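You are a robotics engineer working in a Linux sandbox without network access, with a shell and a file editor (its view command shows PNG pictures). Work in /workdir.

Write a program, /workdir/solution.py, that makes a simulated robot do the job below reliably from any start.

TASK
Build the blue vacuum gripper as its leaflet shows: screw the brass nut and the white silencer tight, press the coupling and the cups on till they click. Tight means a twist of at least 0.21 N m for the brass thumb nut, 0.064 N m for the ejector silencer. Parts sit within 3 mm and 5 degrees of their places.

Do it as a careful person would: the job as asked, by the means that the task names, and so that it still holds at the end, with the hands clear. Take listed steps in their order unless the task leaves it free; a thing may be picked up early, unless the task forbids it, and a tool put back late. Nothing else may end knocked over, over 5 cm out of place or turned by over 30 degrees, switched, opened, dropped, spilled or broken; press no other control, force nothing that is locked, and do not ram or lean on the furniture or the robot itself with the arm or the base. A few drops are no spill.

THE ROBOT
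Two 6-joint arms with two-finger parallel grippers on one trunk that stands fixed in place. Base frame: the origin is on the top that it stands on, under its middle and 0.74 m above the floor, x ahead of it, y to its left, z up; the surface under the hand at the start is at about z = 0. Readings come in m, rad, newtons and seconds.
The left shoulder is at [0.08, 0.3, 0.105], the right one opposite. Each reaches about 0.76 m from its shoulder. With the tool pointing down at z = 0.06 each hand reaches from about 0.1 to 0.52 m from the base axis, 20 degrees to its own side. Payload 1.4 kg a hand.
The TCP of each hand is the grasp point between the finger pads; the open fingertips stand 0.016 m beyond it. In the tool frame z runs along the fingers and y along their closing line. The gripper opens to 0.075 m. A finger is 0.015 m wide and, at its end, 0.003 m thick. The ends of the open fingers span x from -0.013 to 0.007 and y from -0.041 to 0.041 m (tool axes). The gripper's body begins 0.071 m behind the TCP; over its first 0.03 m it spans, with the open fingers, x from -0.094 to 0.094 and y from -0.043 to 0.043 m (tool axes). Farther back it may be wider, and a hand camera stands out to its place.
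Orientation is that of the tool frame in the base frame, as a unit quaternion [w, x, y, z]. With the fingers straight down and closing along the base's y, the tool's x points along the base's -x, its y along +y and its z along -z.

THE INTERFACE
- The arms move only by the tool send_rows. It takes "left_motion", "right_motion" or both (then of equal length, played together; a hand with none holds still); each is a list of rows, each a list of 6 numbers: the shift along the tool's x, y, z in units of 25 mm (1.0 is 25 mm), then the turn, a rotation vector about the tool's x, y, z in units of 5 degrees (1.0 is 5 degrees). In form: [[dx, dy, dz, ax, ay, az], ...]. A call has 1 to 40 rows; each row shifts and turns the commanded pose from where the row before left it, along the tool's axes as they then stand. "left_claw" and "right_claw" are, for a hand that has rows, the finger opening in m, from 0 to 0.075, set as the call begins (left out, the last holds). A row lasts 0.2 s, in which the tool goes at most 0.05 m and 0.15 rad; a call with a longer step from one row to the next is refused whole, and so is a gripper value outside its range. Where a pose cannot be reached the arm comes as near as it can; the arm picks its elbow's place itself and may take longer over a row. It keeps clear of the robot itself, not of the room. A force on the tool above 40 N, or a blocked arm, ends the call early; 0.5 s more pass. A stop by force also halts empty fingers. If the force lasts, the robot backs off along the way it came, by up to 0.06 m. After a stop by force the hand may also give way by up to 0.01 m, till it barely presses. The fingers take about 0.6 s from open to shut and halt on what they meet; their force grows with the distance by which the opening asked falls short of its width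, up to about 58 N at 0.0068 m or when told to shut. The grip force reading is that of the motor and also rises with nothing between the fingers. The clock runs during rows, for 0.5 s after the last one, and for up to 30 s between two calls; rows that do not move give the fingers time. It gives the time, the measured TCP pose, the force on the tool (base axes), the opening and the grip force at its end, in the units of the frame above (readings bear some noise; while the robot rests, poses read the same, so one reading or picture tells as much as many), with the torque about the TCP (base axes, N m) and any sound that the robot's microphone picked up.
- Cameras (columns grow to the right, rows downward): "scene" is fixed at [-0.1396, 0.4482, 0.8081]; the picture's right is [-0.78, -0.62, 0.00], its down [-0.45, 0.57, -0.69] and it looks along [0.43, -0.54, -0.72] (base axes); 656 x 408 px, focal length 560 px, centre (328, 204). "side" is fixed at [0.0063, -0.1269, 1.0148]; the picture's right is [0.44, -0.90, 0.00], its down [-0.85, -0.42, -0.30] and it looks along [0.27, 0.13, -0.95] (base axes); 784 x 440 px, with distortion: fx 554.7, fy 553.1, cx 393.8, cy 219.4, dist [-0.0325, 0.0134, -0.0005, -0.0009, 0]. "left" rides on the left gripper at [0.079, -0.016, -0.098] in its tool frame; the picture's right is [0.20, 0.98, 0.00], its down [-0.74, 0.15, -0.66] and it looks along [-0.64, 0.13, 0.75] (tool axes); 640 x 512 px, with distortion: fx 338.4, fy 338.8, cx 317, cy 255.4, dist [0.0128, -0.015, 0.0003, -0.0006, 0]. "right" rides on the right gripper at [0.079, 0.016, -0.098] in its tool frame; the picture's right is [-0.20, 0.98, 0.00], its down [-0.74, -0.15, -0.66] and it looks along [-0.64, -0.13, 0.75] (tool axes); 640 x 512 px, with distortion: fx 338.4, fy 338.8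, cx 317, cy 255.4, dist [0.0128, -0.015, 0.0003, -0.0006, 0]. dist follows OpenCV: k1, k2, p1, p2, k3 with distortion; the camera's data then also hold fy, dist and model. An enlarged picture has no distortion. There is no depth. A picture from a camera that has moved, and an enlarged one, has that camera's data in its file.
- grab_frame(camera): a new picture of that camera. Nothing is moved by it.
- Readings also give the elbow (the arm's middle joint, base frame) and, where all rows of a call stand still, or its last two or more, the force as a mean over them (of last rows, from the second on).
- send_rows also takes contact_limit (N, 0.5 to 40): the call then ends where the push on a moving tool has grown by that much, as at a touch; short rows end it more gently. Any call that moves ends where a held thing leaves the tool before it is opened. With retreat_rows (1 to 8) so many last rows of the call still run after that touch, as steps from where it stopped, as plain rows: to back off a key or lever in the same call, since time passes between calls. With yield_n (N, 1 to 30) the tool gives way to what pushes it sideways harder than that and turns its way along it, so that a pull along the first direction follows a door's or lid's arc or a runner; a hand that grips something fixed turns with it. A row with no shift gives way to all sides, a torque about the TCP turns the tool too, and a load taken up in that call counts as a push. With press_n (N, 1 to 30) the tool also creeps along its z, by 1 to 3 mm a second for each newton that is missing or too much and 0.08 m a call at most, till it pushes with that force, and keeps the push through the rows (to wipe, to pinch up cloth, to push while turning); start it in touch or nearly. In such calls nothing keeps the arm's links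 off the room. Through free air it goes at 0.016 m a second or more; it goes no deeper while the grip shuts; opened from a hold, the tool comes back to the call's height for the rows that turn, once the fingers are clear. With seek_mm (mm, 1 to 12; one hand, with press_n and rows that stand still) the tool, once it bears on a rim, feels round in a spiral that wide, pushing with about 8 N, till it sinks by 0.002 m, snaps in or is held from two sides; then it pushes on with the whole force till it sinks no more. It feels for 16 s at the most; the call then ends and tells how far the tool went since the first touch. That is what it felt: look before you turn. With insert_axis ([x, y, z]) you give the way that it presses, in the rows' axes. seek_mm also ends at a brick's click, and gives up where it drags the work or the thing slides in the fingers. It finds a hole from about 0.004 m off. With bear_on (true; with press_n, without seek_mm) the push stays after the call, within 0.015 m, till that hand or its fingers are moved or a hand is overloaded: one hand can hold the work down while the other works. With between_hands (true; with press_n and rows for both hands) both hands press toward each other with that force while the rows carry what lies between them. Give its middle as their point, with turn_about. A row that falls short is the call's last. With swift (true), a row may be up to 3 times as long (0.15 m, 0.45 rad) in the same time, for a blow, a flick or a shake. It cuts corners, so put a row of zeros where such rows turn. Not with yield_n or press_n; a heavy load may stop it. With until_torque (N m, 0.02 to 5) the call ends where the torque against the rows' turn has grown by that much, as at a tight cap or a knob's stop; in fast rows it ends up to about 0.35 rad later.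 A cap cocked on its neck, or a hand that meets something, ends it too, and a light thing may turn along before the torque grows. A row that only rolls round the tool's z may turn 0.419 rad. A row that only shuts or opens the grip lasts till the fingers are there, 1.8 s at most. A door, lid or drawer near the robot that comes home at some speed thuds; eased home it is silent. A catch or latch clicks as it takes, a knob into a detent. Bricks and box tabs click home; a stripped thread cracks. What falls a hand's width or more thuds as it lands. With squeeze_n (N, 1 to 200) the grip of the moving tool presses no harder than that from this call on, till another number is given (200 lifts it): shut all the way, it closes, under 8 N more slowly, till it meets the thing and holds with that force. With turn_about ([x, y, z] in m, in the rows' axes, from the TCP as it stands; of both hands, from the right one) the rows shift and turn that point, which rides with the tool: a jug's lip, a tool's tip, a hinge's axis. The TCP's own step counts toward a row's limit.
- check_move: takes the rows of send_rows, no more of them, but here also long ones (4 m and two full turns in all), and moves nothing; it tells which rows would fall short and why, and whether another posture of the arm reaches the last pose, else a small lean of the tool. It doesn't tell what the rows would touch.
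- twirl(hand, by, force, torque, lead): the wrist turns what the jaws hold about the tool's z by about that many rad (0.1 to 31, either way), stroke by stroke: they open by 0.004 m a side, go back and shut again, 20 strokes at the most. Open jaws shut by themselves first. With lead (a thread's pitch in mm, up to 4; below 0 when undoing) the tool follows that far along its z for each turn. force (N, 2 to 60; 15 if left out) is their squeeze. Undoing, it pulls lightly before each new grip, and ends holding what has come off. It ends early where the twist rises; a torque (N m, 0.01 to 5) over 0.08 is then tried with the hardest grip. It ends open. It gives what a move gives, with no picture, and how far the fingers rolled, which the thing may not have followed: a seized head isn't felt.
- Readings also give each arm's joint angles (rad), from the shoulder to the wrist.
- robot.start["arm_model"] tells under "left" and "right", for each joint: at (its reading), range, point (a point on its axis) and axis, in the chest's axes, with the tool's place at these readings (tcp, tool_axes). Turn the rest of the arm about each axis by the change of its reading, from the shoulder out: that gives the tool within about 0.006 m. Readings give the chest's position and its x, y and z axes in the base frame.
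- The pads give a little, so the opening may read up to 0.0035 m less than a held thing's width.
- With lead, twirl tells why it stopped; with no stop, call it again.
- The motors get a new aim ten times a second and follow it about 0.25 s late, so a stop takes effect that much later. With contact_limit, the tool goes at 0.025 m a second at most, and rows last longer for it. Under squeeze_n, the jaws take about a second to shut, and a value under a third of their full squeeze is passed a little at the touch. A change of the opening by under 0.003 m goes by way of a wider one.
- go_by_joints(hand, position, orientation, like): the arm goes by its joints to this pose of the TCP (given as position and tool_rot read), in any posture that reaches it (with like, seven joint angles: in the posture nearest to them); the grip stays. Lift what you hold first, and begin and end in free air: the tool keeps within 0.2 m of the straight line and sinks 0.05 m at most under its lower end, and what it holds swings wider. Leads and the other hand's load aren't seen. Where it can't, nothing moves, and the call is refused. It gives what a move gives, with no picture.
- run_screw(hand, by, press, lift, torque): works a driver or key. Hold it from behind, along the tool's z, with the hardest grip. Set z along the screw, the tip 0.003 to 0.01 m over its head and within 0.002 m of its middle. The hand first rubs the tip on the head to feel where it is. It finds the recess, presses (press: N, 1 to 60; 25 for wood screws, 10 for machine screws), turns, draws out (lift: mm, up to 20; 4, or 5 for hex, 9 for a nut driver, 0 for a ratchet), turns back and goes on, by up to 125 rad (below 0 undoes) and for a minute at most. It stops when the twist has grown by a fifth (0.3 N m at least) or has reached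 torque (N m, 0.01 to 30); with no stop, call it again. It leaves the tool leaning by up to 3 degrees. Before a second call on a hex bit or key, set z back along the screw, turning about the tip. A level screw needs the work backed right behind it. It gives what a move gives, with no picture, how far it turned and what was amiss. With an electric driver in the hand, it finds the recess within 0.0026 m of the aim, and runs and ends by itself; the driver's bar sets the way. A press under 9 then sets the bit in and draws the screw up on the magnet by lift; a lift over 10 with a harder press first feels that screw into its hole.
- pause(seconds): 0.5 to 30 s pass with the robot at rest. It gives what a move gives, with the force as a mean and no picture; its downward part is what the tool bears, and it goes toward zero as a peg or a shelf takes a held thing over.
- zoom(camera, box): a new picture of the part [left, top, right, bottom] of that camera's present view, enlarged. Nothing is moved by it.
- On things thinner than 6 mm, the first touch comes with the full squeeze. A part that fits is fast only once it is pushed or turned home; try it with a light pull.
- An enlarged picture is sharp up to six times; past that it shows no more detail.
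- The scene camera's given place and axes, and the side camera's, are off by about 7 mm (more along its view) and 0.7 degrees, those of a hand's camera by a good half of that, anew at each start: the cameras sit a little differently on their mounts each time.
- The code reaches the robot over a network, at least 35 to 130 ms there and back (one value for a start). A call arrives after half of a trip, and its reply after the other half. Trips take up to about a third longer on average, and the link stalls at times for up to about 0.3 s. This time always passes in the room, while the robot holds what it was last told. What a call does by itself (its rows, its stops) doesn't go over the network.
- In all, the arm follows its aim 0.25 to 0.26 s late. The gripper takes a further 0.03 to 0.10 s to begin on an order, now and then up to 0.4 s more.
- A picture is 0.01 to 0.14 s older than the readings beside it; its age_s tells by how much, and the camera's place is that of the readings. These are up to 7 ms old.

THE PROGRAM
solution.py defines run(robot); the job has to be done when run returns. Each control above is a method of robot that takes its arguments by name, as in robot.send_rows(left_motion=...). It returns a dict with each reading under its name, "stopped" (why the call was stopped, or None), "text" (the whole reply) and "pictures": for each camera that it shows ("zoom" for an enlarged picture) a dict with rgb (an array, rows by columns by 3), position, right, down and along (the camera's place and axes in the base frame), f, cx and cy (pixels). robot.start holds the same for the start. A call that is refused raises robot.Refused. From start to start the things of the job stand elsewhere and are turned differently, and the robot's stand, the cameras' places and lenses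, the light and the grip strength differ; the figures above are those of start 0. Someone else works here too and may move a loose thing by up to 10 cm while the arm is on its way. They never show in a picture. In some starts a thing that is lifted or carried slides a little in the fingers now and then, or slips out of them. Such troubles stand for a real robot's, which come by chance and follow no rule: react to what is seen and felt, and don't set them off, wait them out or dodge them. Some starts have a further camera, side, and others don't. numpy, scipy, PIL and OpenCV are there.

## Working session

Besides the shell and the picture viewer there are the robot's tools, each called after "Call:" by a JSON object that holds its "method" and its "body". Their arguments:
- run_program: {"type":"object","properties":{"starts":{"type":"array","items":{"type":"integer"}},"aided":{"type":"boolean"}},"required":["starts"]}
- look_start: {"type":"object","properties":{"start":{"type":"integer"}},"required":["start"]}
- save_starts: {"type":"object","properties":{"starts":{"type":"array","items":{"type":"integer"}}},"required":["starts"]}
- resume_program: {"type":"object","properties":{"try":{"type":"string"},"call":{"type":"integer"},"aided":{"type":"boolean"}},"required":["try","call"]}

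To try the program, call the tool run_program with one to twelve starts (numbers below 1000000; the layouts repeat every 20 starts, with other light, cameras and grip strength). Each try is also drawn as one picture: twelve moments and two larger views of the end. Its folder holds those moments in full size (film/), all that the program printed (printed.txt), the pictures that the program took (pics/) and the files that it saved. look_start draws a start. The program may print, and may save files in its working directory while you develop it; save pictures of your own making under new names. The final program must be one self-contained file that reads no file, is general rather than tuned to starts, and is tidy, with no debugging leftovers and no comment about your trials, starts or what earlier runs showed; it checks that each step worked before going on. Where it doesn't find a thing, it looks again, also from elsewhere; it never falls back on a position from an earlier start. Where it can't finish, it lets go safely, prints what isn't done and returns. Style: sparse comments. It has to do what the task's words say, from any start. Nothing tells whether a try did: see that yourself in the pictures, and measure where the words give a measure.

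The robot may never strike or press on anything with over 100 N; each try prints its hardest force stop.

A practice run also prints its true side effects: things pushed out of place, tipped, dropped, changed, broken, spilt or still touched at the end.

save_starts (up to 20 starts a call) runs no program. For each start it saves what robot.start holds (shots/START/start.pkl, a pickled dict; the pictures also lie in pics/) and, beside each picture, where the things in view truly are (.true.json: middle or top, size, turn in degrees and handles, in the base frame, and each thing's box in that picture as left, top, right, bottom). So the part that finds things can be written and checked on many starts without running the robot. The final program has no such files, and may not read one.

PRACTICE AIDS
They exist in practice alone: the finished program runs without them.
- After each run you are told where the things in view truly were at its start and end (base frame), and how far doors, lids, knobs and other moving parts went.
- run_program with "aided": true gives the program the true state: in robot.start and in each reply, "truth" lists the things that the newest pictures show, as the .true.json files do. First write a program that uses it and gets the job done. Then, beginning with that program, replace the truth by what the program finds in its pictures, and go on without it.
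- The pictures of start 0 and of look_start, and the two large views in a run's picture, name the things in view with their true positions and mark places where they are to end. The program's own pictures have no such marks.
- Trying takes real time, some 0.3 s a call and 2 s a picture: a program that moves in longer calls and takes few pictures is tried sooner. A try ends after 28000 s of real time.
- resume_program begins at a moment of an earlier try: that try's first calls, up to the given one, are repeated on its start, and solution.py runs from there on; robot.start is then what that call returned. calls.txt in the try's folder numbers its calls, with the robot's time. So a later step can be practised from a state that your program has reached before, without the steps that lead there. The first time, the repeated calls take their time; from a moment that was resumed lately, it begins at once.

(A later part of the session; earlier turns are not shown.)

```bash
cd /workdir && cat dev/p2_vision.py
```

```text
# ---------------------------------------------------------------- seeing

class View:
    """A picture with the pose of its camera."""

    def __init__(self, picture, pose=None):
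        axes = [picture['right'], picture['down'], picture['along']]
        self.pose = frame(picture['position'], squared(axes)) if pose is None else pose
        self.focal = np.array([picture['f'], picture.get('fy', picture['f'])])
        self.centre = np.array([picture['cx'], picture['cy']])
        self.dist = np.array(picture.get('dist', np.zeros(5)))
        self.size = np.array(picture['rgb'].shape[1::-1])
        smooth = cv2.GaussianBlur(picture['rgb'].astype(np.float32), (0, 0), 0.7)
        red, green, blue = np.moveaxis(np.log(smooth + 8), -1, 0)
        self.tones = np.dstack([(red + green + blue) / 3, red - green, blue - green])
        self.signal = np.sqrt(smooth + 8)

    @property
    def eye(self):
        return self.pose[:3, 3]

    def bend(self, n):
        k1, k2, p1, p2, k3 = self.dist
        x, y = n[..., 0], n[..., 1]
        r = np.minimum(x * x + y * y, 2.0)
        gain = 1 + r * (k1 + r * (k2 + r * k3))
        return np.stack([x * gain + 2 * p1 * x * y + p2 * (r + 2 * x * x),
                         y * gain + 2 * p2 * x * y + p1 * (r + 2 * y * y)], -1)

    def depth(self, points):
        return (points - self.eye) @ self.pose[:3, 2]

    def pixel(self, points):
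        local = (points - self.eye) @ self.pose[:3, :3]
        return self.bend(np.clip(local[..., :2] / np.maximum(local[..., 2:], 5 * MM), -9, 9)) * self.focal + self.centre

    def ray(self, pixels):
        target = (np.asarray(pixels, float) - self.centre) / self.focal
        n = target
        for _ in range(4):
            n = n + target - self.bend(n)
        return np.concatenate([n, np.ones_like(n[..., :1])], -1) @ self.pose[:3, :3].T

    def on_level(self, pixels, height):
        ray = self.ray(pixels)
        return self.eye + ray * (height - self.eye[2]) / np.minimum(ray[..., 2:], -1e-3)

    def shows(self, pixels, border=3):
        return ((pixels > border) & (pixels < self.size - 1 - border)).all(-1)

    def lookup(self, mask, points, border=3):
        """Which of the points fall on the mask."""
        pixels = self.pixel(points)
        u, v = np.moveaxis(np.clip(pixels, 0, self.size - 1).astype(int), -1, 0)
        return self.shows(pixels, border) & (self.depth(points) > 0.05) & mask[v, u]

    def scale(self, point):
        """Pixels to the metre at that point."""
        return self.focal[0] / max(self.depth(point), 0.02)

    def colours(self):
        light, red, blue = np.moveaxis(cv2.GaussianBlur(self.tones, (0, 0), 0.6), -1, 0)
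        mat = (red < -0.22) & (red > -0.65) & (blue < 0.05) & (blue > -0.35)
        level = 4.6
        if (mat & (light > 4)).mean() > 0.05:
            level, mat_red, mat_blue = np.median(self.tones[mat & (light > 4)], axis=0)
            red, blue = red - mat_red - 0.38, blue - mat_blue - 0.13
        warm = red + 0.5 * blue
        dark = light < level - 0.8
        return {'brass': (blue < -0.42) & (warm < 0),
                'orange': (red > 0.3) & (warm >= 0),
                'blue': (blue > 0.17) & (red < -0.4),
                'pale': (np.abs(red + 0.03) < 0.17) & (np.abs(blue) < 0.2) & (light > level - 0.6),
                'dark': dark,
                'mat': (np.abs(red + 0.38) < 0.15) & (np.abs(blue + 0.13) < 0.17) & ~dark}

    def draw(self, canvas, points, value=1, corner=(0, 0)):
        if len(points):
            hull = cv2.convexHull(((self.pixel(points) - corner) * 8).round().astype(np.int32))
            cv2.fillConvexPoly(canvas, hull, value, shift=3)

    def cover(self, things, margin=0):
        canvas = np.zeros(self.size[::-1], np.uint8)
        for thing in things:
            for points, _ in thing.shape.pieces:
                self.draw(canvas, in_front(self, apply(thing.pose, points)))
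        return cv2.dilate(canvas, np.ones((2 * margin + 1,) * 2, np.uint8)) > 0


def in_front(view, points, near=0.02):
    """The corners of a convex solid, cut off where it reaches behind the camera."""
    depth = view.depth(points) - near
    front, back = points[depth > 0], points[depth <= 0]
    share = (depth[depth > 0][:, None] / (depth[depth > 0][:, None] - depth[depth <= 0]))[..., None]
    return np.r_[front, (front[:, None] + share * (back - front[:, None])).reshape(-1, 3)]


def sample(image, pixels):
    pixels = pixels.astype(np.float32)
    return cv2.remap(image, pixels[..., 0], pixels[..., 1], cv2.INTER_LINEAR, borderMode=cv2.BORDER_REPLICATE)


def hidden(points, eye, things, margin=0.0):
    """Which points lie behind one of the things, seen from the eye."""
    covered = np.zeros(len(points), bool)
    way = unit(eye - points)
    for thing in things:
        along = ((thing.middle - points) * way).sum(1)
        miss = norm(points + along[:, None] * way - thing.middle)
        reach = thing.shape.reach + margin
        near = np.flatnonzero(~covered & (miss < reach) & (along > -reach))
        if len(near):
            first = np.maximum(along[near] - reach, 0.4 * MM + 2 * margin)
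            last = np.minimum(along[near] + reach, norm(eye - points[near]))
            steps = first[:, None] + (last - first)[:, None] * np.linspace(0, 1, 60)
            local = apply(inverse(thing.pose), points[near, None] + steps[..., None] * way[near, None])
            inside = thing.shape.gap(local) < margin if margin else thing.shape.contains(local)
            covered[near] = inside.any(1)
    return covered


def outline(view, things, others):
    """The visible edges of the things: points, their pixels and the normals in the picture."""
    points, ahead = [], []
    for thing in things:
        edges = thing.shape.edges(apply(inverse(thing.pose), view.eye))
        points.append(apply(thing.pose, edges[:, :3]))
        ahead.append(apply(thing.pose, edges[:, :3] + 0.1 * MM * edges[:, 3:]))
    points, ahead = np.vstack(points), np.vstack(ahead)
    pixels = view.pixel(points)
    keep = view.shows(pixels) & (view.depth(points) > 0.03)
    keep[keep] = ~hidden(points[keep], view.eye, things)
    keep[keep] = ~hidden(points[keep], view.eye, others, 0.8 * MM)
    tangents = unit(view.pixel(ahead[keep]) - pixels[keep])
    return points[keep], pixels[keep], tangents[:, ::-1] * [-1, 1]


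def best_shift(view, pixels, normals, reach):
    """The shift in the picture, up to reach pixels, that lays an outline on the most edges, and its worth."""
    step = max(1.0, reach / 14)
    signal = cv2.GaussianBlur(view.signal, (0, 0), 0.6 * step)
    grid = np.arange(-reach, reach + 0.1, step)
    shifts = np.stack(np.meshgrid(grid, grid), -1).reshape(-1, 2)
    spots = pixels + shifts[:, None]
    change = norm(sample(signal, spots + normals * step) - sample(signal, spots - normals * step))
    score = (change / (change + 1.0)).mean(1) * (1 - 0.1 * (shifts ** 2).sum(1) / reach ** 2)
    return shifts[np.argmax(score)], score.max()


def find_edges(view, pixels, normals, reach):
    """For each point, the offset along its normal of the likeliest edge, and that edge's strength."""
    offsets = np.arange(-int(reach) - 2, int(reach) + 2.1, 0.5)
    spots = pixels[:, None] + normals[:, None] * offsets[:, None]
    side = normals[:, None, ::-1] * [-1, 1]
    profile = sum(sample(view.signal, spots + k * side) for k in (-1.5, 0, 1.5)) / 3
    change = norm(profile[:, 4:] - profile[:, :-4])
    left, mid, right = change[:, :-2], change[:, 1:-1], change[:, 2:]
    offsets = offsets[3:-3]
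    worth = np.sqrt(mid) * ((mid >= left) & (mid > right)) * np.exp(-0.7 * (offsets / reach) ** 2)
    k = np.argmax(worth, axis=1)
    a, b, c = (values[np.arange(len(k)), k] for values in (left, mid, right))
    between = np.clip(0.25 * (a - c) / np.minimum(a - 2 * b + c, -1e-6), -0.25, 0.25)
    return offsets[k] + between, b * (worth.max(1) > 0)


@dataclass
class Fit:
    pose: np.ndarray
    support: float
    count: int
    information: np.ndarray


def fit_pose(views, things, others=(), search=4 * MM, spread=(4 * MM, 4 * DEG), first=1.5 * MM):
    """Lays the edges of rigidly joined things on the pictures and gives the pose of the first."""
    start = pose = things[0].pose
    origin = inverse(start)
    prior = np.diag(1 / np.repeat(spread, 3) ** 2) if len(spread) == 2 else np.diag(1 / np.square(spread))

    def outlines():
        return [(view, *outline(view, placed(things, pose @ origin), others)) for view in views]

    view, points, pixels, normals = outlines()[0]
    if search and len(points) > 8:
        middle = points.mean(0)
        shift = best_shift(view, pixels, normals, search * view.scale(middle))[0] / view.scale(middle)
        start = pose = shifted(pose, view.pose[:3, :2] @ shift)
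    support, count, information = 0.0, 0, np.zeros((6, 6))
    for reach in first * np.array([1, 0.6, 0.35, 0.2, 0.2]):
        matches = []
        for view, points, pixels, normals in outlines():
            if len(points):
                span = max(reach * view.scale(points.mean(0)), 1.5)
                offsets, strength = find_edges(view, pixels, normals, span)
                matches.append((view, apply(inverse(pose), points), pixels + normals * offsets[:, None], normals,
                                np.clip(strength / 0.4 - 0.4, 0, 1), np.full(len(points), max(span / 3, 0.5))))
        if sum(len(match[1]) for match in matches) < 12:
            return Fit(pose, 0.0, 0, information)
        trust, width = (np.concatenate([match[k] for match in matches]) for k in (4, 5))

        def errors(at):
            return np.concatenate([((view.pixel(apply(at, local)) - seen) * normals).sum(1)
                                   for view, local, seen, normals, *_ in matches])

        slope = (np.array([errors(at) for at in nudged(pose, np.eye(6) * 1e-6)]) - errors(pose)).T / 1e-6
        for _ in range(4):
            error = errors(pose)
            weight = trust / (1 + (error / width) ** 2) ** 2 / (3 * width) ** 2
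            information = slope.T @ (weight[:, None] * slope)
            pull = slope.T @ (weight * error) + prior @ difference(pose, start)
            pose = nudged(pose, -np.linalg.solve(information + prior, pull))
        good = (trust > 0.3) & (np.abs(errors(pose)) < 1.5 * width)
        support, count = good.mean(), int(good.sum())
    return Fit(pose, support, count, information)


def search_pose(view, things, others):
    """As fit_pose, from a guess that may be centimetres and some degrees off."""
    start = things[0].pose
    points, _, normals = outline(view, things, others)
    if len(points) < 30:
        return Fit(start, 0.0, 0, np.zeros((6, 6)))
    scale, guesses = view.scale(points.mean(0)), []
    for yaw, nearer in zip(*grid(np.arange(-9, 10, 3) * DEG, [-14 * MM, 0, 14 * MM])):
        pose = nudged(start, np.r_[unit(view.eye - points.mean(0)) * nearer, UP * yaw])
        pixels = view.pixel(apply(pose @ inverse(start), points[::2]))
        shift, worth = best_shift(view, pixels, normals[::2], 28 * MM * scale)
        guesses.append((worth, shifted(pose, view.pose[:3, :2] @ shift / scale)))
    fits = []
    for _, pose in sorted(guesses, key=lambda guess: -guess[0])[:8]:
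        for first in (7 * MM, 3 * MM):
            fit = fit_pose([view], placed(things, pose @ inverse(start)), others, 0, (10 * MM, 4 * DEG), first)
            pose = fit.pose
        fits.append(fit)
        if fit.support > 0.7:
            break
    return max(fits, key=lambda fit: fit.support)


def placed(things, pose):
    return [thing.at(pose @ thing.pose) for thing in things]


def silhouette(view, thing, corner, size):
    """For each of the thing's colours, where it shows in a window of the picture."""
    canvas = np.zeros(size[::-1], np.uint8)
    pieces = [(apply(thing.pose, points), colour) for points, colour in thing.shape.pieces]
    names = sorted({colour for _, colour in pieces})
    for points, colour in sorted(pieces, key=lambda piece: -norm(piece[0].mean(0) - view.eye)):
        view.draw(canvas, points, names.index(colour) + 1, corner)
    return {name: canvas == k + 1 for k, name in enumerate(names)}


def match(view, colours, free, thing, middle, extent):
    """Slides a resting part over a blob of colour; gives how well it explains it, and where."""
    level = thing.middle[2]
    thing = thing.at(shifted(thing.pose, view.on_level(middle, level) - thing.middle))
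    pixels = view.pixel(apply(thing.pose, thing.shape.corners))
    corner, size = np.floor(pixels.min(0)).astype(int) - 1, np.ceil(np.ptp(pixels, axis=0)).astype(int) + 3
    if size.max() > 500:
        return -np.inf, thing
    slide = np.maximum(np.abs(extent - size) // 2, size // 4) + 3
    window = np.stack(np.meshgrid(*[np.arange(c - s, c + n + s) for c, n, s in zip(corner, size, slide)]), -1)
    inside = view.shows(window, 0)
    x, y = np.moveaxis(np.clip(window, 0, view.size - 1), -1, 0)
    gain = 0
    for colour, mask in silhouette(view, thing, corner, size).items():
        worth = np.where(colours[colour][y, x], 1, np.where(colours['mat'][y, x], -1, -0.2)) * (inside & free[y, x])
        gain = gain + cv2.matchTemplate(worth.astype(np.float32), mask.astype(np.float32), cv2.TM_CCORR)
    _, best, _, at = cv2.minMaxLoc(gain)
    thing.pose = shifted(thing.pose, view.on_level(view.pixel(thing.middle) + at - slide, level) - thing.middle)
    return best * (1.12 if lean(thing.pose) < 0.1 else 1), thing


KINDS = {'pale': ('plate', 'rack', 'silencer'), 'orange': ('cup',), 'brass': ('stem', 'nut'),
         'blue': ('coupling',), 'dark': ('coupling',)}


def spot(view, colours, free, ground):
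    """The parts that stand out from the ground, as far as the free pixels of a picture show them."""
    found, free = [], free.copy()
    for colour, names in KINDS.items():
        left = (cv2.morphologyEx(colours[colour].astype(np.uint8), cv2.MORPH_OPEN, np.ones((3, 3))) > 0) & ground
        for _ in range(12):
            count, labels, stats, centres = cv2.connectedComponentsWithStats((left & free).astype(np.uint8))
            areas = [stats[k, 4] / view.scale(view.on_level(centres[k], 0.015)) ** 2 * (stats[k, 4] > 20)
                     for k in range(1, count)]
            if max(areas, default=0) < (8 * MM) ** 2:
                break
            blob = labels == np.argmax(areas) + 1
            pixels = np.argwhere(blob)[:, ::-1]
            extent, usable = np.ptp(pixels, axis=0), free & ground if colour == 'pale' else free
            tries = [match(view, colours, usable, Thing(name, SHAPES[name], rest), pixels.mean(0), extent)
                     for name in names for rest in RESTS[name]]
            tries = [match(view, colours, usable, thing, view.pixel(thing.middle), extent)
                     for _, thing in sorted(tries, key=lambda result: -result[0])[:8]]
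            thing = max(tries, key=lambda result: result[0])[1]
            shown = silhouette(view, thing, (0, 0), view.size)
            whole = np.any(list(shown.values()), axis=0)
            grown = cv2.dilate(whole.astype(np.uint8), np.ones((7, 7))) > 0
            right, area = np.array([((mask & usable & colours[name]).sum(), (mask & usable).sum())
                                    for name, mask in shown.items()]).T
            visible = (whole & usable).sum() / max(whole.sum(), 1)
            in_frame = view.shows(view.pixel(apply(thing.pose, thing.shape.corners)), 0).mean()
            fill = right.sum() / max(area.sum(), 1) * (right >= 0.25 * area).all()
            spill = (colours[colour] & ground & grown & ~whole).sum() / max((grown & ~whole).sum(), 1)
            note('blob', colour, thing.name, round(lean(thing.pose) / DEG), thing.middle, np.array([fill, spill, visible, in_frame]), level=2)  #D
            if fill > 0.55 and spill < 0.45 and visible * in_frame > 0.6:
                thing.score = fill * (visible * in_frame) ** 2 * view.scale(thing.middle) * MM
                found.append(thing)
                free &= ~grown
            if thing not in found or not (blob & whole).any():
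                left &= ~blob
    return found


def spot_askew(view, colours, free, others):
    """The plate where it leans on something or lies on top of it, or None."""
    shape = SHAPES['plate']
    pale = cv2.morphologyEx((colours['pale'] & free).astype(np.uint8), cv2.MORPH_OPEN, np.ones((5, 5)))
    count, labels, stats, centres = cv2.connectedComponentsWithStats(pale)
    areas = [stats[k, 4] / view.scale(view.on_level(centres[k], 0.03)) ** 2 for k in range(1, count)]
    if max(areas, default=0) < (30 * MM) ** 2:
        return None
    k = np.argmax(areas) + 1
    yaw, pitch, roll, high = grid(np.arange(0, 180, 12), [0, 15, -15, 32, -32], [0, 20, -20], [0, 0.06])
    poses = spun(yaw * DEG) @ spun(pitch * DEG, AHEAD) @ spun(roll * DEG, SIDEWAYS)
    poses = shifted(poses, np.outer(high - apply(poses, shape.corners)[..., 2].min(1), UP))
    colours = {**colours, 'mat': colours['mat'] | colours['blue']}
    tries = [match(view, colours, free, Thing('plate', shape, pose), centres[k], stats[k, 2:4]) for pose in poses]
    fits = []
    for _, thing in sorted(tries, key=lambda result: -result[0])[:24]:
        for search, first in ((12 * MM, 8 * MM), (0, 5 * MM), (0, 2.5 * MM)):
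            fit = fit_pose([view], [thing], others, search, (15 * MM, 12 * DEG), first)
            thing = thing.at(fit.pose)
        fits.append((fit.support * (fit.count > 70), thing))
        if fits[-1][0] > 0.8:
            break
    support, thing = max(fits, key=lambda result: result[0])
    note('askew', np.array([f[0] for f in fits]), thing.middle, round(lean(thing.pose) / DEG))  #D
    return thing if support > 0.6 else None
```

```bash
cd /workdir && cat dev/p3_arm.py
```

```text
# ---------------------------------------------------------------- arms

JOINTS = [0, 1, 3, 4, 5, 6]
FRICTION = np.array([4, 10, 8, 7, 7, 6]) * 1e-3  # how far each motor trails its aim, rad
STIFFNESS = np.array([80, 80, 80, 10, 10, 10.0])  # N m for each rad that a motor is off its aim
PLAY = np.array([1.7, 0.7, 0.3, 0.6, 1.2, 0.5]) * 1e-3  # how far each link trails its motor, rad
SAG = np.array([0, 13.3, -8.1, 103, 90, 0]) * 1e-3  # rad for each kg m that a joint bears
MASSES = np.triu(np.tile([1.0, 0.6, 0.4, 0.9], (6, 1)), -1)
# What is unknown at each start: joint offsets, the arm's footing, the camera's seat.
SPREAD = np.r_[0.012, 0.015, 0.015, 0.05, 0.03, 0.06, [1.5 * MM] * 3, 6e-3, 6e-3, 3e-3, [4 * MM] * 3, [5e-3] * 3]
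STILL = [0.0] * 6
WIDEST = 0.075
PAD = np.array([0.7, 0, 9]) * MM  # the middle of the pads' ends, in the tool frame


def finger_section(h):
    """The corners (x, y from the pad, z) of a finger at h mm from its tip."""
    thick = np.interp(h, [0, 28, 51, 87], [2.8, 7.7, 17.4, 28])
    return np.array([(x, y, 16.4 - h) for x in (7, -5.6 - 0.86 * h) for y in (0, thick)]) * MM


FINGER = [Block(np.r_[finger_section(a), finger_section(b)]) for a, b in ((0, 28), (28, 87))]
FINGER_OUTLINE = np.array([(7.0, 17.4, -35), (6.8, 7.7, -11.5), (6.6, 2.8, 16.6), (6.2, 0, 15.6), (-5.4, 0, 15.4),
                           (-28.7, 0.56, -12)]) * MM
FINGER_POINTS = np.vstack([np.linspace(*finger_section(h)[k::2], 3 + h // 9) for k in (0, 1)
                           for h in (0, 4, 8, 13, 18, 24, 30, 37, 45, 54, 64, 75, 87)])
PALM = box((-92, 10), (-47, 47), (-101, -70))
FOOT = Lathe([(42, 0), (42, 60), (58, 60), (58, 150)])
FOOT_PLATE = box((-38, 38), (-104, 104), (0, 3))
# The robot keeps its hands, as it reads them, out of these.
FOOT_GUARD = Balls(np.r_[np.linspace((0, -67, 44.5), (0, 67, 44.5), 11), [(0, 0, 95), (0, 0, 113)]] * MM,
                   np.r_[[44.5] * 11, 65, 65] * MM)
POLE_GUARD = Thing('guard', Balls(np.array([45 * UP]) * MM, np.array([60]) * MM), frame())


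def read_pose(reply, side):
    w, x, y, z = reply[side + '_tool_rot']
    return frame(reply[side + '_position'], Rotation.from_quat([x, y, z, w]).as_matrix())


def both_fingers(points, opening):
    return [(points + SIDEWAYS * opening / 2) * [1, side, 1] for side in (1, -1)]


def reachable(q):
    return np.isfinite(q).all(-1)


class Arm:
    """One arm. Joint angles are as read; poses are true ones, by way of the calibration."""

    def __init__(self, robot, side):
        self.robot, self.side = robot, side
        self.inward = 1 if side == 'right' else -1
        model, chest = robot.start['arm_model'][side], np.array(robot.start['chest position'])
        self.rest, self.limits = np.array(model['at'])[JOINTS], np.array(model['range'])[JOINTS]
        self.points, self.axes = np.array(model['point'])[JOINTS] + chest, unit(np.array(model['axis'])[JOINTS])
        self.rest_tool = frame(model['tcp'] + chest, squared(model['tool_axes']))
        self.spans = np.diff(np.r_[self.points, [self.rest_tool[:3, 3]]], axis=0)[..., None]
        self.lens = View(robot.start['pictures'][side])
        self.given_mount = inverse(read_pose(robot.start, side)) @ self.lens.pose
        self.camera_middle = np.array([86, 16 * self.inward, -106]) * MM
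        self.errors, self.seat, self.seat_weight = np.zeros(18), np.zeros(6), np.zeros((6, 6))
        self.seated, self.sightings = False, []
        self.drag = np.zeros(6)  # which way friction holds each joint back, -1 to 1
        self.heard = ''
        self.read(robot.start)
        self.aim = self.motor
        self.held = None  # a Thing, in the tool frame

    # -- geometry

    def chain(self, q):
        """The tool's pose, and each joint's point and axis."""
        turns = rot(self.axes * (q - self.rest)[..., None])
        for k in range(1, 6):
            turns[..., k, :, :] = turns[..., k - 1, :, :] @ turns[..., k, :, :]
        spans = (turns @ self.spans)[..., 0]
        ends = self.points[0] + np.cumsum(spans, -2)
        tool = frame(ends[..., 5, :], turns[..., 5, :, :] @ self.rest_tool[:3, :3])
        return tool, ends - spans, (turns @ self.axes[..., None])[..., 0]

    def invert(self, pose, q=None):
        """The angles for a pose; NaN where there are none."""
        if q is None:
            wrist = apply(pose, [-0.044, 0, -0.17]) - self.points[0]
            bearing = np.arctan2(wrist[..., 1], wrist[..., 0])
            roll = (bearing - np.arctan2(pose[..., 1, 1], pose[..., 0, 1]) + 1.5 * np.pi) % (2 * np.pi) - np.pi
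            q = np.stack(np.broadcast_arrays(bearing * self.inward, 0.2, 1.6, 1.2, np.pi / 2, roll * self.inward), -1)
        for _ in range(16):
            tool, points, axes = self.chain(q)
            miss = difference(pose, tool)
            found = np.abs(miss).max(-1) < 2e-5
            if found.all():
                break
            slope = np.concatenate([cross(axes, tool[..., None, :3, 3] - points), axes], -1)
            step = np.linalg.solve(slope @ slope.swapaxes(-1, -2) + 1e-7 * np.eye(6), slope @ miss[..., None])[..., 0]
            q = q + step / np.maximum(1, 2 * np.abs(step).max(-1, keepdims=True))
        return np.where(found[..., None], q, np.nan)

    def bend(self, q, errors):
        tool, points, axes = self.chain(q)
        weights = np.concatenate([points[..., 2:5, :], apply(tool, [0, 0, -0.11])[..., None, :]], -2)
        levers = ((weights[..., None, :, :] - points[..., None, :]) * cross(axes, UP)[..., None, :]).sum(-1)
        return errors[..., :6] + SAG * (levers * MASSES).sum(-1)

    def footing(self, errors):
        """Where the arm stands, given that its tool starts about where it is read."""
        bent = self.chain(self.rest + self.bend(self.rest, errors))[0]
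        return nudged(frame(self.rest_tool[:3, 3] + 1.8 * MM * UP), errors[..., 6:12]) @ frame(-bent[..., :3, 3])

    def tool(self, q=None, errors=None):
        q, errors = self.q if q is None else q, self.errors if errors is None else errors
        return self.footing(errors) @ self.chain(q + self.bend(q, errors))[0]

    def camera(self, q=None, errors=None):
        return self.tool(q, errors) @ nudged(self.given_mount, (self.errors if errors is None else errors)[..., 12:])

    def joints_for(self, pose, seed=None, margin=0.03):
        """The angles that put the tool there; NaN where it is out of reach."""
        true = self.invert(inverse(self.footing(self.errors)) @ pose, seed)
        q = true - self.bend(true - self.bend(true, self.errors), self.errors)
        within = (q > self.limits[:, 0] + margin) & (q < self.limits[:, 1] - margin)
        return np.where(within.all(-1, keepdims=True), q, np.nan)

    def limbs(self, q):
        """Balls that cover the camera, the wrist, the forearm and the upper arm."""
        footing = self.footing(self.errors)
        tool, points, axes = self.chain(q + self.bend(q, self.errors))
        near = np.array([(60, 10 * self.inward, -105), (30, 0, -105), (-44, 0, -110), (-44, 0, -150)]) * MM
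        near = np.r_[[self.camera_middle], near]
        motor = points[..., 4:5, :] - axes[..., 4:5, :] * self.inward * np.array([[-0.04], [0.01], [0.048]])
        share = np.linspace(0, 1, 6)[:, None]
        rods = [points[..., k:k + 1, :] * (1 - share) + points[..., k - 1:k, :] * share for k in (3, 2)]
        radii = np.r_[20, 13, 15, 40, 36, 40, 42, 40, 45, [38] * 4, 55, 55, [42] * 4, 48] * MM
        return apply(footing, np.concatenate([apply(tool, near), motor, *rods], -2)), radii

    def gaps(self, q, things, opening, load=None):
        """The least gap between the arm, with its load, and the things or the robot's feet."""
        points = np.vstack([PALM.corners] + both_fingers(FINGER_POINTS, opening))
        guards = [POLE_GUARD] + [Thing('guard', FOOT_GUARD, frame(self.points[0] * [1, side, 0])) for side in (1, -1)]
        margins = np.r_[19, [-2] * 8, [2.5] * (len(points) - 8)] * MM
        guarded = clearance(apply(self.chain(q)[0], np.r_[[self.camera_middle], points]), margins, guards, -1)
        if load is not None:
            points = np.r_[points, apply(load.pose, load.shape.corners[::1 + len(load.shape.corners) // 60])]
            points = np.r_[points, apply(load.pose, load.shape.edges(UP)[::3, :3])]
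        hand, (limbs, radii) = apply(self.tool(q), points), self.limbs(q)
        floor = np.r_[np.zeros(16), np.full(len(points) - 8, -4 * MM)]  # fingers and load may skim the mat
        own = clearance(np.concatenate([limbs[..., :8, :], hand], -2), np.r_[radii[:8], np.zeros(len(points))],
                        things + self.foot(), floor)
        return np.min([own, guarded, clearance(limbs[..., 8:-2, :], radii[8:-2], things)], axis=0)

    def foot(self):
        return [Thing('arm', shape, frame(self.points[0] * [1, 1, 0])) for shape in (FOOT, FOOT_PLATE)]

    def fingers(self, tool=None):
        return [Thing('finger', Block(points), self.tool() if tool is None else tool) for block in FINGER
                for points in both_fingers(block.corners, self.width)]

    def bulk(self, q=None):
        """The whole arm, as things that are in the way or in the picture; the camera comes last."""
        q = self.q if q is None else q
        tool, (limbs, radii) = self.tool(q), self.limbs(q)
        balls = [Thing('arm', Balls(limbs[some], radii[some]), frame()) for some in (slice(3, None), slice(3))]
        return self.fingers(tool) + [Thing('arm', PALM, tool)] + self.foot() + balls

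    # -- calibration

    def calibrate(self, body, free=False):
        """Finds the errors that best explain the sightings of the body; with free, the body's pose too."""
        q, seen, weights = (np.array(column) for column in zip(*self.sightings))
        spread = np.r_[SPREAD, np.array([0.05, 0.05, 1 * MM, 0.01, 0.01, 0.1]) if free else np.full(6, 1e-6)]
        x = np.r_[self.errors, np.zeros(6)]
        for _ in range(4):
            tries = x + np.r_[[np.zeros(24)], np.eye(24) * 1e-6][:, None]
            miss = difference(self.camera(q, tries[..., :18]) @ seen, nudged(body, tries[..., 18:]))
            miss = (weights @ miss[..., None])[..., 0]
            miss = (miss / np.sqrt(1 + (miss[0] ** 2).sum(-1, keepdims=True) / 20)).reshape(25, -1)
            slope = (miss[1:] - miss[0]) / 1e-6
            curve, pull = slope @ slope.T + np.diag(1 / spread ** 2), slope @ miss[0] + x / spread ** 2
            curve[12:18, 12:18] += self.seat_weight
            pull[12:18] += self.seat_weight @ (x[12:18] - self.seat)
            x = x - np.linalg.solve(curve, pull)
        self.errors = x[:18]
        return nudged(body, x[18:])

    def find_seat(self):
        """Finds how the camera sits on the hand, from the outline of the open fingers."""
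        view = self.look(apply(self.tool(), [0, 0, -0.005]), 0.1)
        view.pose = self.given_mount
        edges = [line_edge(a, b, 1.2 * MM)[1:-1] if norm(a - b) > 4 * MM else line_edge(a, b, 0.4 * MM)[1:-1]
                 for corners in both_fingers(FINGER_OUTLINE, self.width) for a, b in zip(corners, corners[1:])]
        jaws = Block(np.eye(4)[:, :3] * MM + 0.2 * UP, np.vstack(edges))
        pivot = frame(self.given_mount[:3, 3])
        jaws.lines[:, :3] -= pivot[:3, 3]
        fits = []
        for nearer in np.array([0, 5, -5, 10, -10, 15, -15]) * MM:
            guess = Thing('fingers', jaws, shifted(pivot, unit(pivot[:3, 3]) * nearer))
            fit = fit_pose([view], [guess], (), 16 * MM, (5 * MM, 5e-3), 4 * MM)
            fits.append(fit_pose([view], [guess.at(fit.pose)], (), 0, (5 * MM, 5e-3), 0.8 * MM))
            if fits[-1].support > 0.75:
                break
        fit = max(fits, key=lambda fit: fit.support)
        show(view, 'seat', [Thing('fingers', jaws, fit.pose)], text=f'{fit.support:.2f}')  #D
        if fit.support < 0.6:
            return False
        self.seat = difference(pivot @ inverse(fit.pose) @ self.given_mount, self.given_mount)
        self.seat_weight = np.linalg.inv(np.linalg.inv(fit.information + np.diag(1 / SPREAD[12:] ** 2))
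                                         + np.diag([0.15 * MM] * 3 + [1e-4] * 3) ** 2)
        self.errors[12:] = self.seat
        note('seat', self.side, self.seat * 1e3, fit.support)  #D
        return True

    # -- moving

    def read(self, reply):
        self.reply = reply
        angles = np.array(reply[self.side + '_joint angles'])[JOINTS]
        refined = self.invert(read_pose(reply, self.side), angles)
        self.motor = refined if reachable(refined) else angles
        self.width = reply[self.side + '_grip_width']
        self.force = np.array(reply.get(self.side + '_mean force', reply[self.side + '_contact_force']))
        self.moment = np.array(reply[self.side + '_moment'])
        self.heard += str(reply.get('heard', ''))

    @property
    def q(self):
        return self.motor - self.drag * PLAY

    def rows(self, aims, swift):
        rows, last = [], self.chain(self.aim)[0]
        for goal in self.chain(np.array(aims))[0]:
            step = difference(goal, last)
            count = int(1 + max(norm(step[:3]) / 0.045, norm(step[3:]) / (0.4 if swift else 0.145)))
            for _ in range(count):
                rows.append(np.r_[step[:3] @ last[:3, :3] / 0.025, step[3:] @ last[:3, :3] / (5 * DEG)] / count)
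                last = nudged(last, step / count)
        return [row.tolist() for row in rows]

    def send(self, rows, opening=None, **options):
        if opening is not None:
            options[self.side + '_claw'] = float(np.clip(opening, 0, WIDEST))
        for k in range(0, len(rows), 40):
            try:
                self.read(self.robot.send_rows(**{self.side + '_motion': rows[k:k + 40]}, **options))
            except self.robot.Refused as refusal:
                self.lost_aim()
                raise Trouble(f'a move was refused: {refusal}')
            if self.reply['stopped']:
                self.lost_aim()
                raise Trouble(f'the {self.side} arm was stopped: {self.reply["stopped"]}')

    def lost_aim(self):
        self.aim, self.drag = self.motor, np.zeros(6)

    def drive(self, aims, drag, opening=None, wait=0, touching=False, **options):
        """Sends the motors through these aims. In free air, where they come to rest tells where the command is."""
        self.send(self.rows(aims, options.get('swift')) + [STILL] * wait, opening, **options)
        self.aim, self.drag = aims[-1], drag
        if 'out of reach' in self.reply['text'] and norm((self.tool(self.aim) - self.tool())[:3, 3]) > 12 * MM:
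            self.lost_aim()
            raise Trouble(f'the {self.side} arm fell short of its aim')
        if not touching:
            likely = self.motor + drag * FRICTION
            self.aim = likely + np.clip(0.4 * (self.aim - likely), -3e-3, 3e-3)

    def correct(self, shift):
        """Takes note that the command lies that far from where it was thought to be."""
        aim = self.invert(shifted(self.chain(self.aim)[0], shift), self.aim)
        if reachable(aim):
            self.aim = aim

    def bearing(self, q):
        """How far each motor must be led to push down with one newton on what the fingers hold."""
        tool, points, axes = self.chain(q + self.bend(q, self.errors))
        point = apply(tool, PAD if self.held is None else self.held.middle)
        return -cross(axes, point[..., None, :] - points)[..., 2] / STIFFNESS

    def twist(self):
        """The twist against a clockwise turn, beyond friction: by the moment read, and by how far the wrist lags."""
        lag = self.drag[5] * (self.aim - self.motor)[5] - 1.7 * FRICTION[5]
        return (self.moment[2] - 0.03 + 0.9 * STIFFNESS[5] * lag) / 2

    def follow(self, path, opening=None, wait=0, push=0.0, **options):
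        """Runs through joint angles, leading each joint by as much as its friction holds it back."""
        last, drag, aims = self.q, self.drag, []
        for q in path:
            drag = drag + (np.sign(q - last) - drag) * np.clip(np.abs(q - last) / 1.5e-3 - 0.3, 0, 1)
            aims.append(q + drag * (FRICTION + PLAY))
            last = q
        self.drive(aims + push * self.bearing(path), drag, opening, wait, **options)
        note('  moved', len(path), difference(self.tool(), self.tool(last)) * 1e3, 'F', self.force, 'M', self.moment, 'w', self.width * 1e3, self.reply['stopped'], level=1)  #D

    def path(self, poses, near=True):
        q = self.joints_for(np.array(poses), self.q if near else None, margin=0.003)
        if not reachable(q).all():
            raise Trouble(f'the {self.side} arm cannot reach the place')
        return q

    def sweep(self, start, goal, step=0.036):
        """Joint angles evenly spaced from start to goal."""
        tools = self.chain(np.linspace(start, goal, 5))[0]
        ways = difference(tools[1:], tools[:-1])
        count = int(1 + 4 * max(norm(ways[:, :3]).max(), norm(ways[:, 3:]).max() * 0.277) / step)
        return np.linspace(start, goal, count + 1)[1:]

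    def move(self, *corners, step=0.012, **options):
        """Goes straight from corner to corner."""
        poses = [self.tool()]
        for corner in corners:
            way = difference(corner, poses[-1])
            poses += steps(poses[-1], corner, int(1 + max(norm(way[:3]) / step, norm(way[3:]) / 0.13)))
        self.follow(self.path(poses[1:]), **options)

    def lift(self, rise, way=UP, **options):
        """Goes up in a straight line, or as far of the way as the arm reaches."""
        q = self.joints_for(shifted(self.tool(), np.outer([1, 2, 3], way) * rise / 3), self.q, margin=0.003)
        if reachable(q[0]):
            self.follow(q[reachable(q)], **options)

    def ease(self, goals, tremor=(2.1, 0.5), push=0.0, touching=False):
        """Goes through poses near by, a row for each, with a fading tremor that keeps the joints from sticking.

        With push (N, for each row) it also bears straight down on what it holds."""
        aims = self.path(goals) + np.multiply.outer(push, self.bearing(self.q))
        swings = np.linspace(*tremor, len(aims) - 1) * (-1) ** np.arange(len(aims) - 1)
        aims[:-1] += np.outer(swings, FRICTION * [1, 1, -1, 1, 1, 1])
        self.drive(aims, np.zeros(6), touching=touching)
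        note('  eased', difference(self.tool(), goals[-1]) * 1e3, 'F', self.force * 1.0, 'e', (aims[-1] - self.motor) * 1e3, self.reply['stopped'], level=1)  #D

    def settle(self, goal, within, tries=2):
        for _ in range(tries):
            miss = difference(self.tool(), goal)
            if norm(miss[:3] * [1, 1, 0.6]) > within or norm(miss[3:]) > 0.4 * DEG + 8 * within:
                self.ease(steps(self.tool(), goal, 3) + [goal] * 6)

    def open(self, opening):
        self.held = None
        self.send([STILL] * 2, opening, squeeze_n=200)
        note('  open', opening, 'w', self.width * 1e3, 'F', self.force, level=1)  #D

    def shut(self, force):
        for _ in range(3):
            self.send([STILL] * 3, 0, squeeze_n=force)
            note('  shut', force, 'w', self.width * 1e3, self.reply[self.side + '_finger_force'], 'F', self.force, level=1)  #D
            if self.reply[self.side + '_finger_force'] > 0.7 * min(force, 40):
                break

    def look(self, around=None, size=0.0):
        """The hand camera's whole picture, or the part of it that spans that size around a point."""
        if around is None:
            picture = self.robot.grab_frame(camera=self.side)['pictures'][self.side]
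        else:
            self.lens.pose = self.camera()
            half = np.clip(size * self.lens.scale(around) / 2, 43, 250) * np.array([1.25, 1])
            middle = np.clip(self.lens.pixel(around), half, self.lens.size - half)
            window = np.r_[middle - half, middle + half].tolist()
            picture = self.robot.zoom(camera=self.side, box=window)['pictures']['zoom']
        view = View(picture)
        motor = self.invert(view.pose @ inverse(self.given_mount), self.motor)
        if reachable(motor):
            self.motor = motor
        view.pose, view.q = self.camera(), self.q
        return view
```

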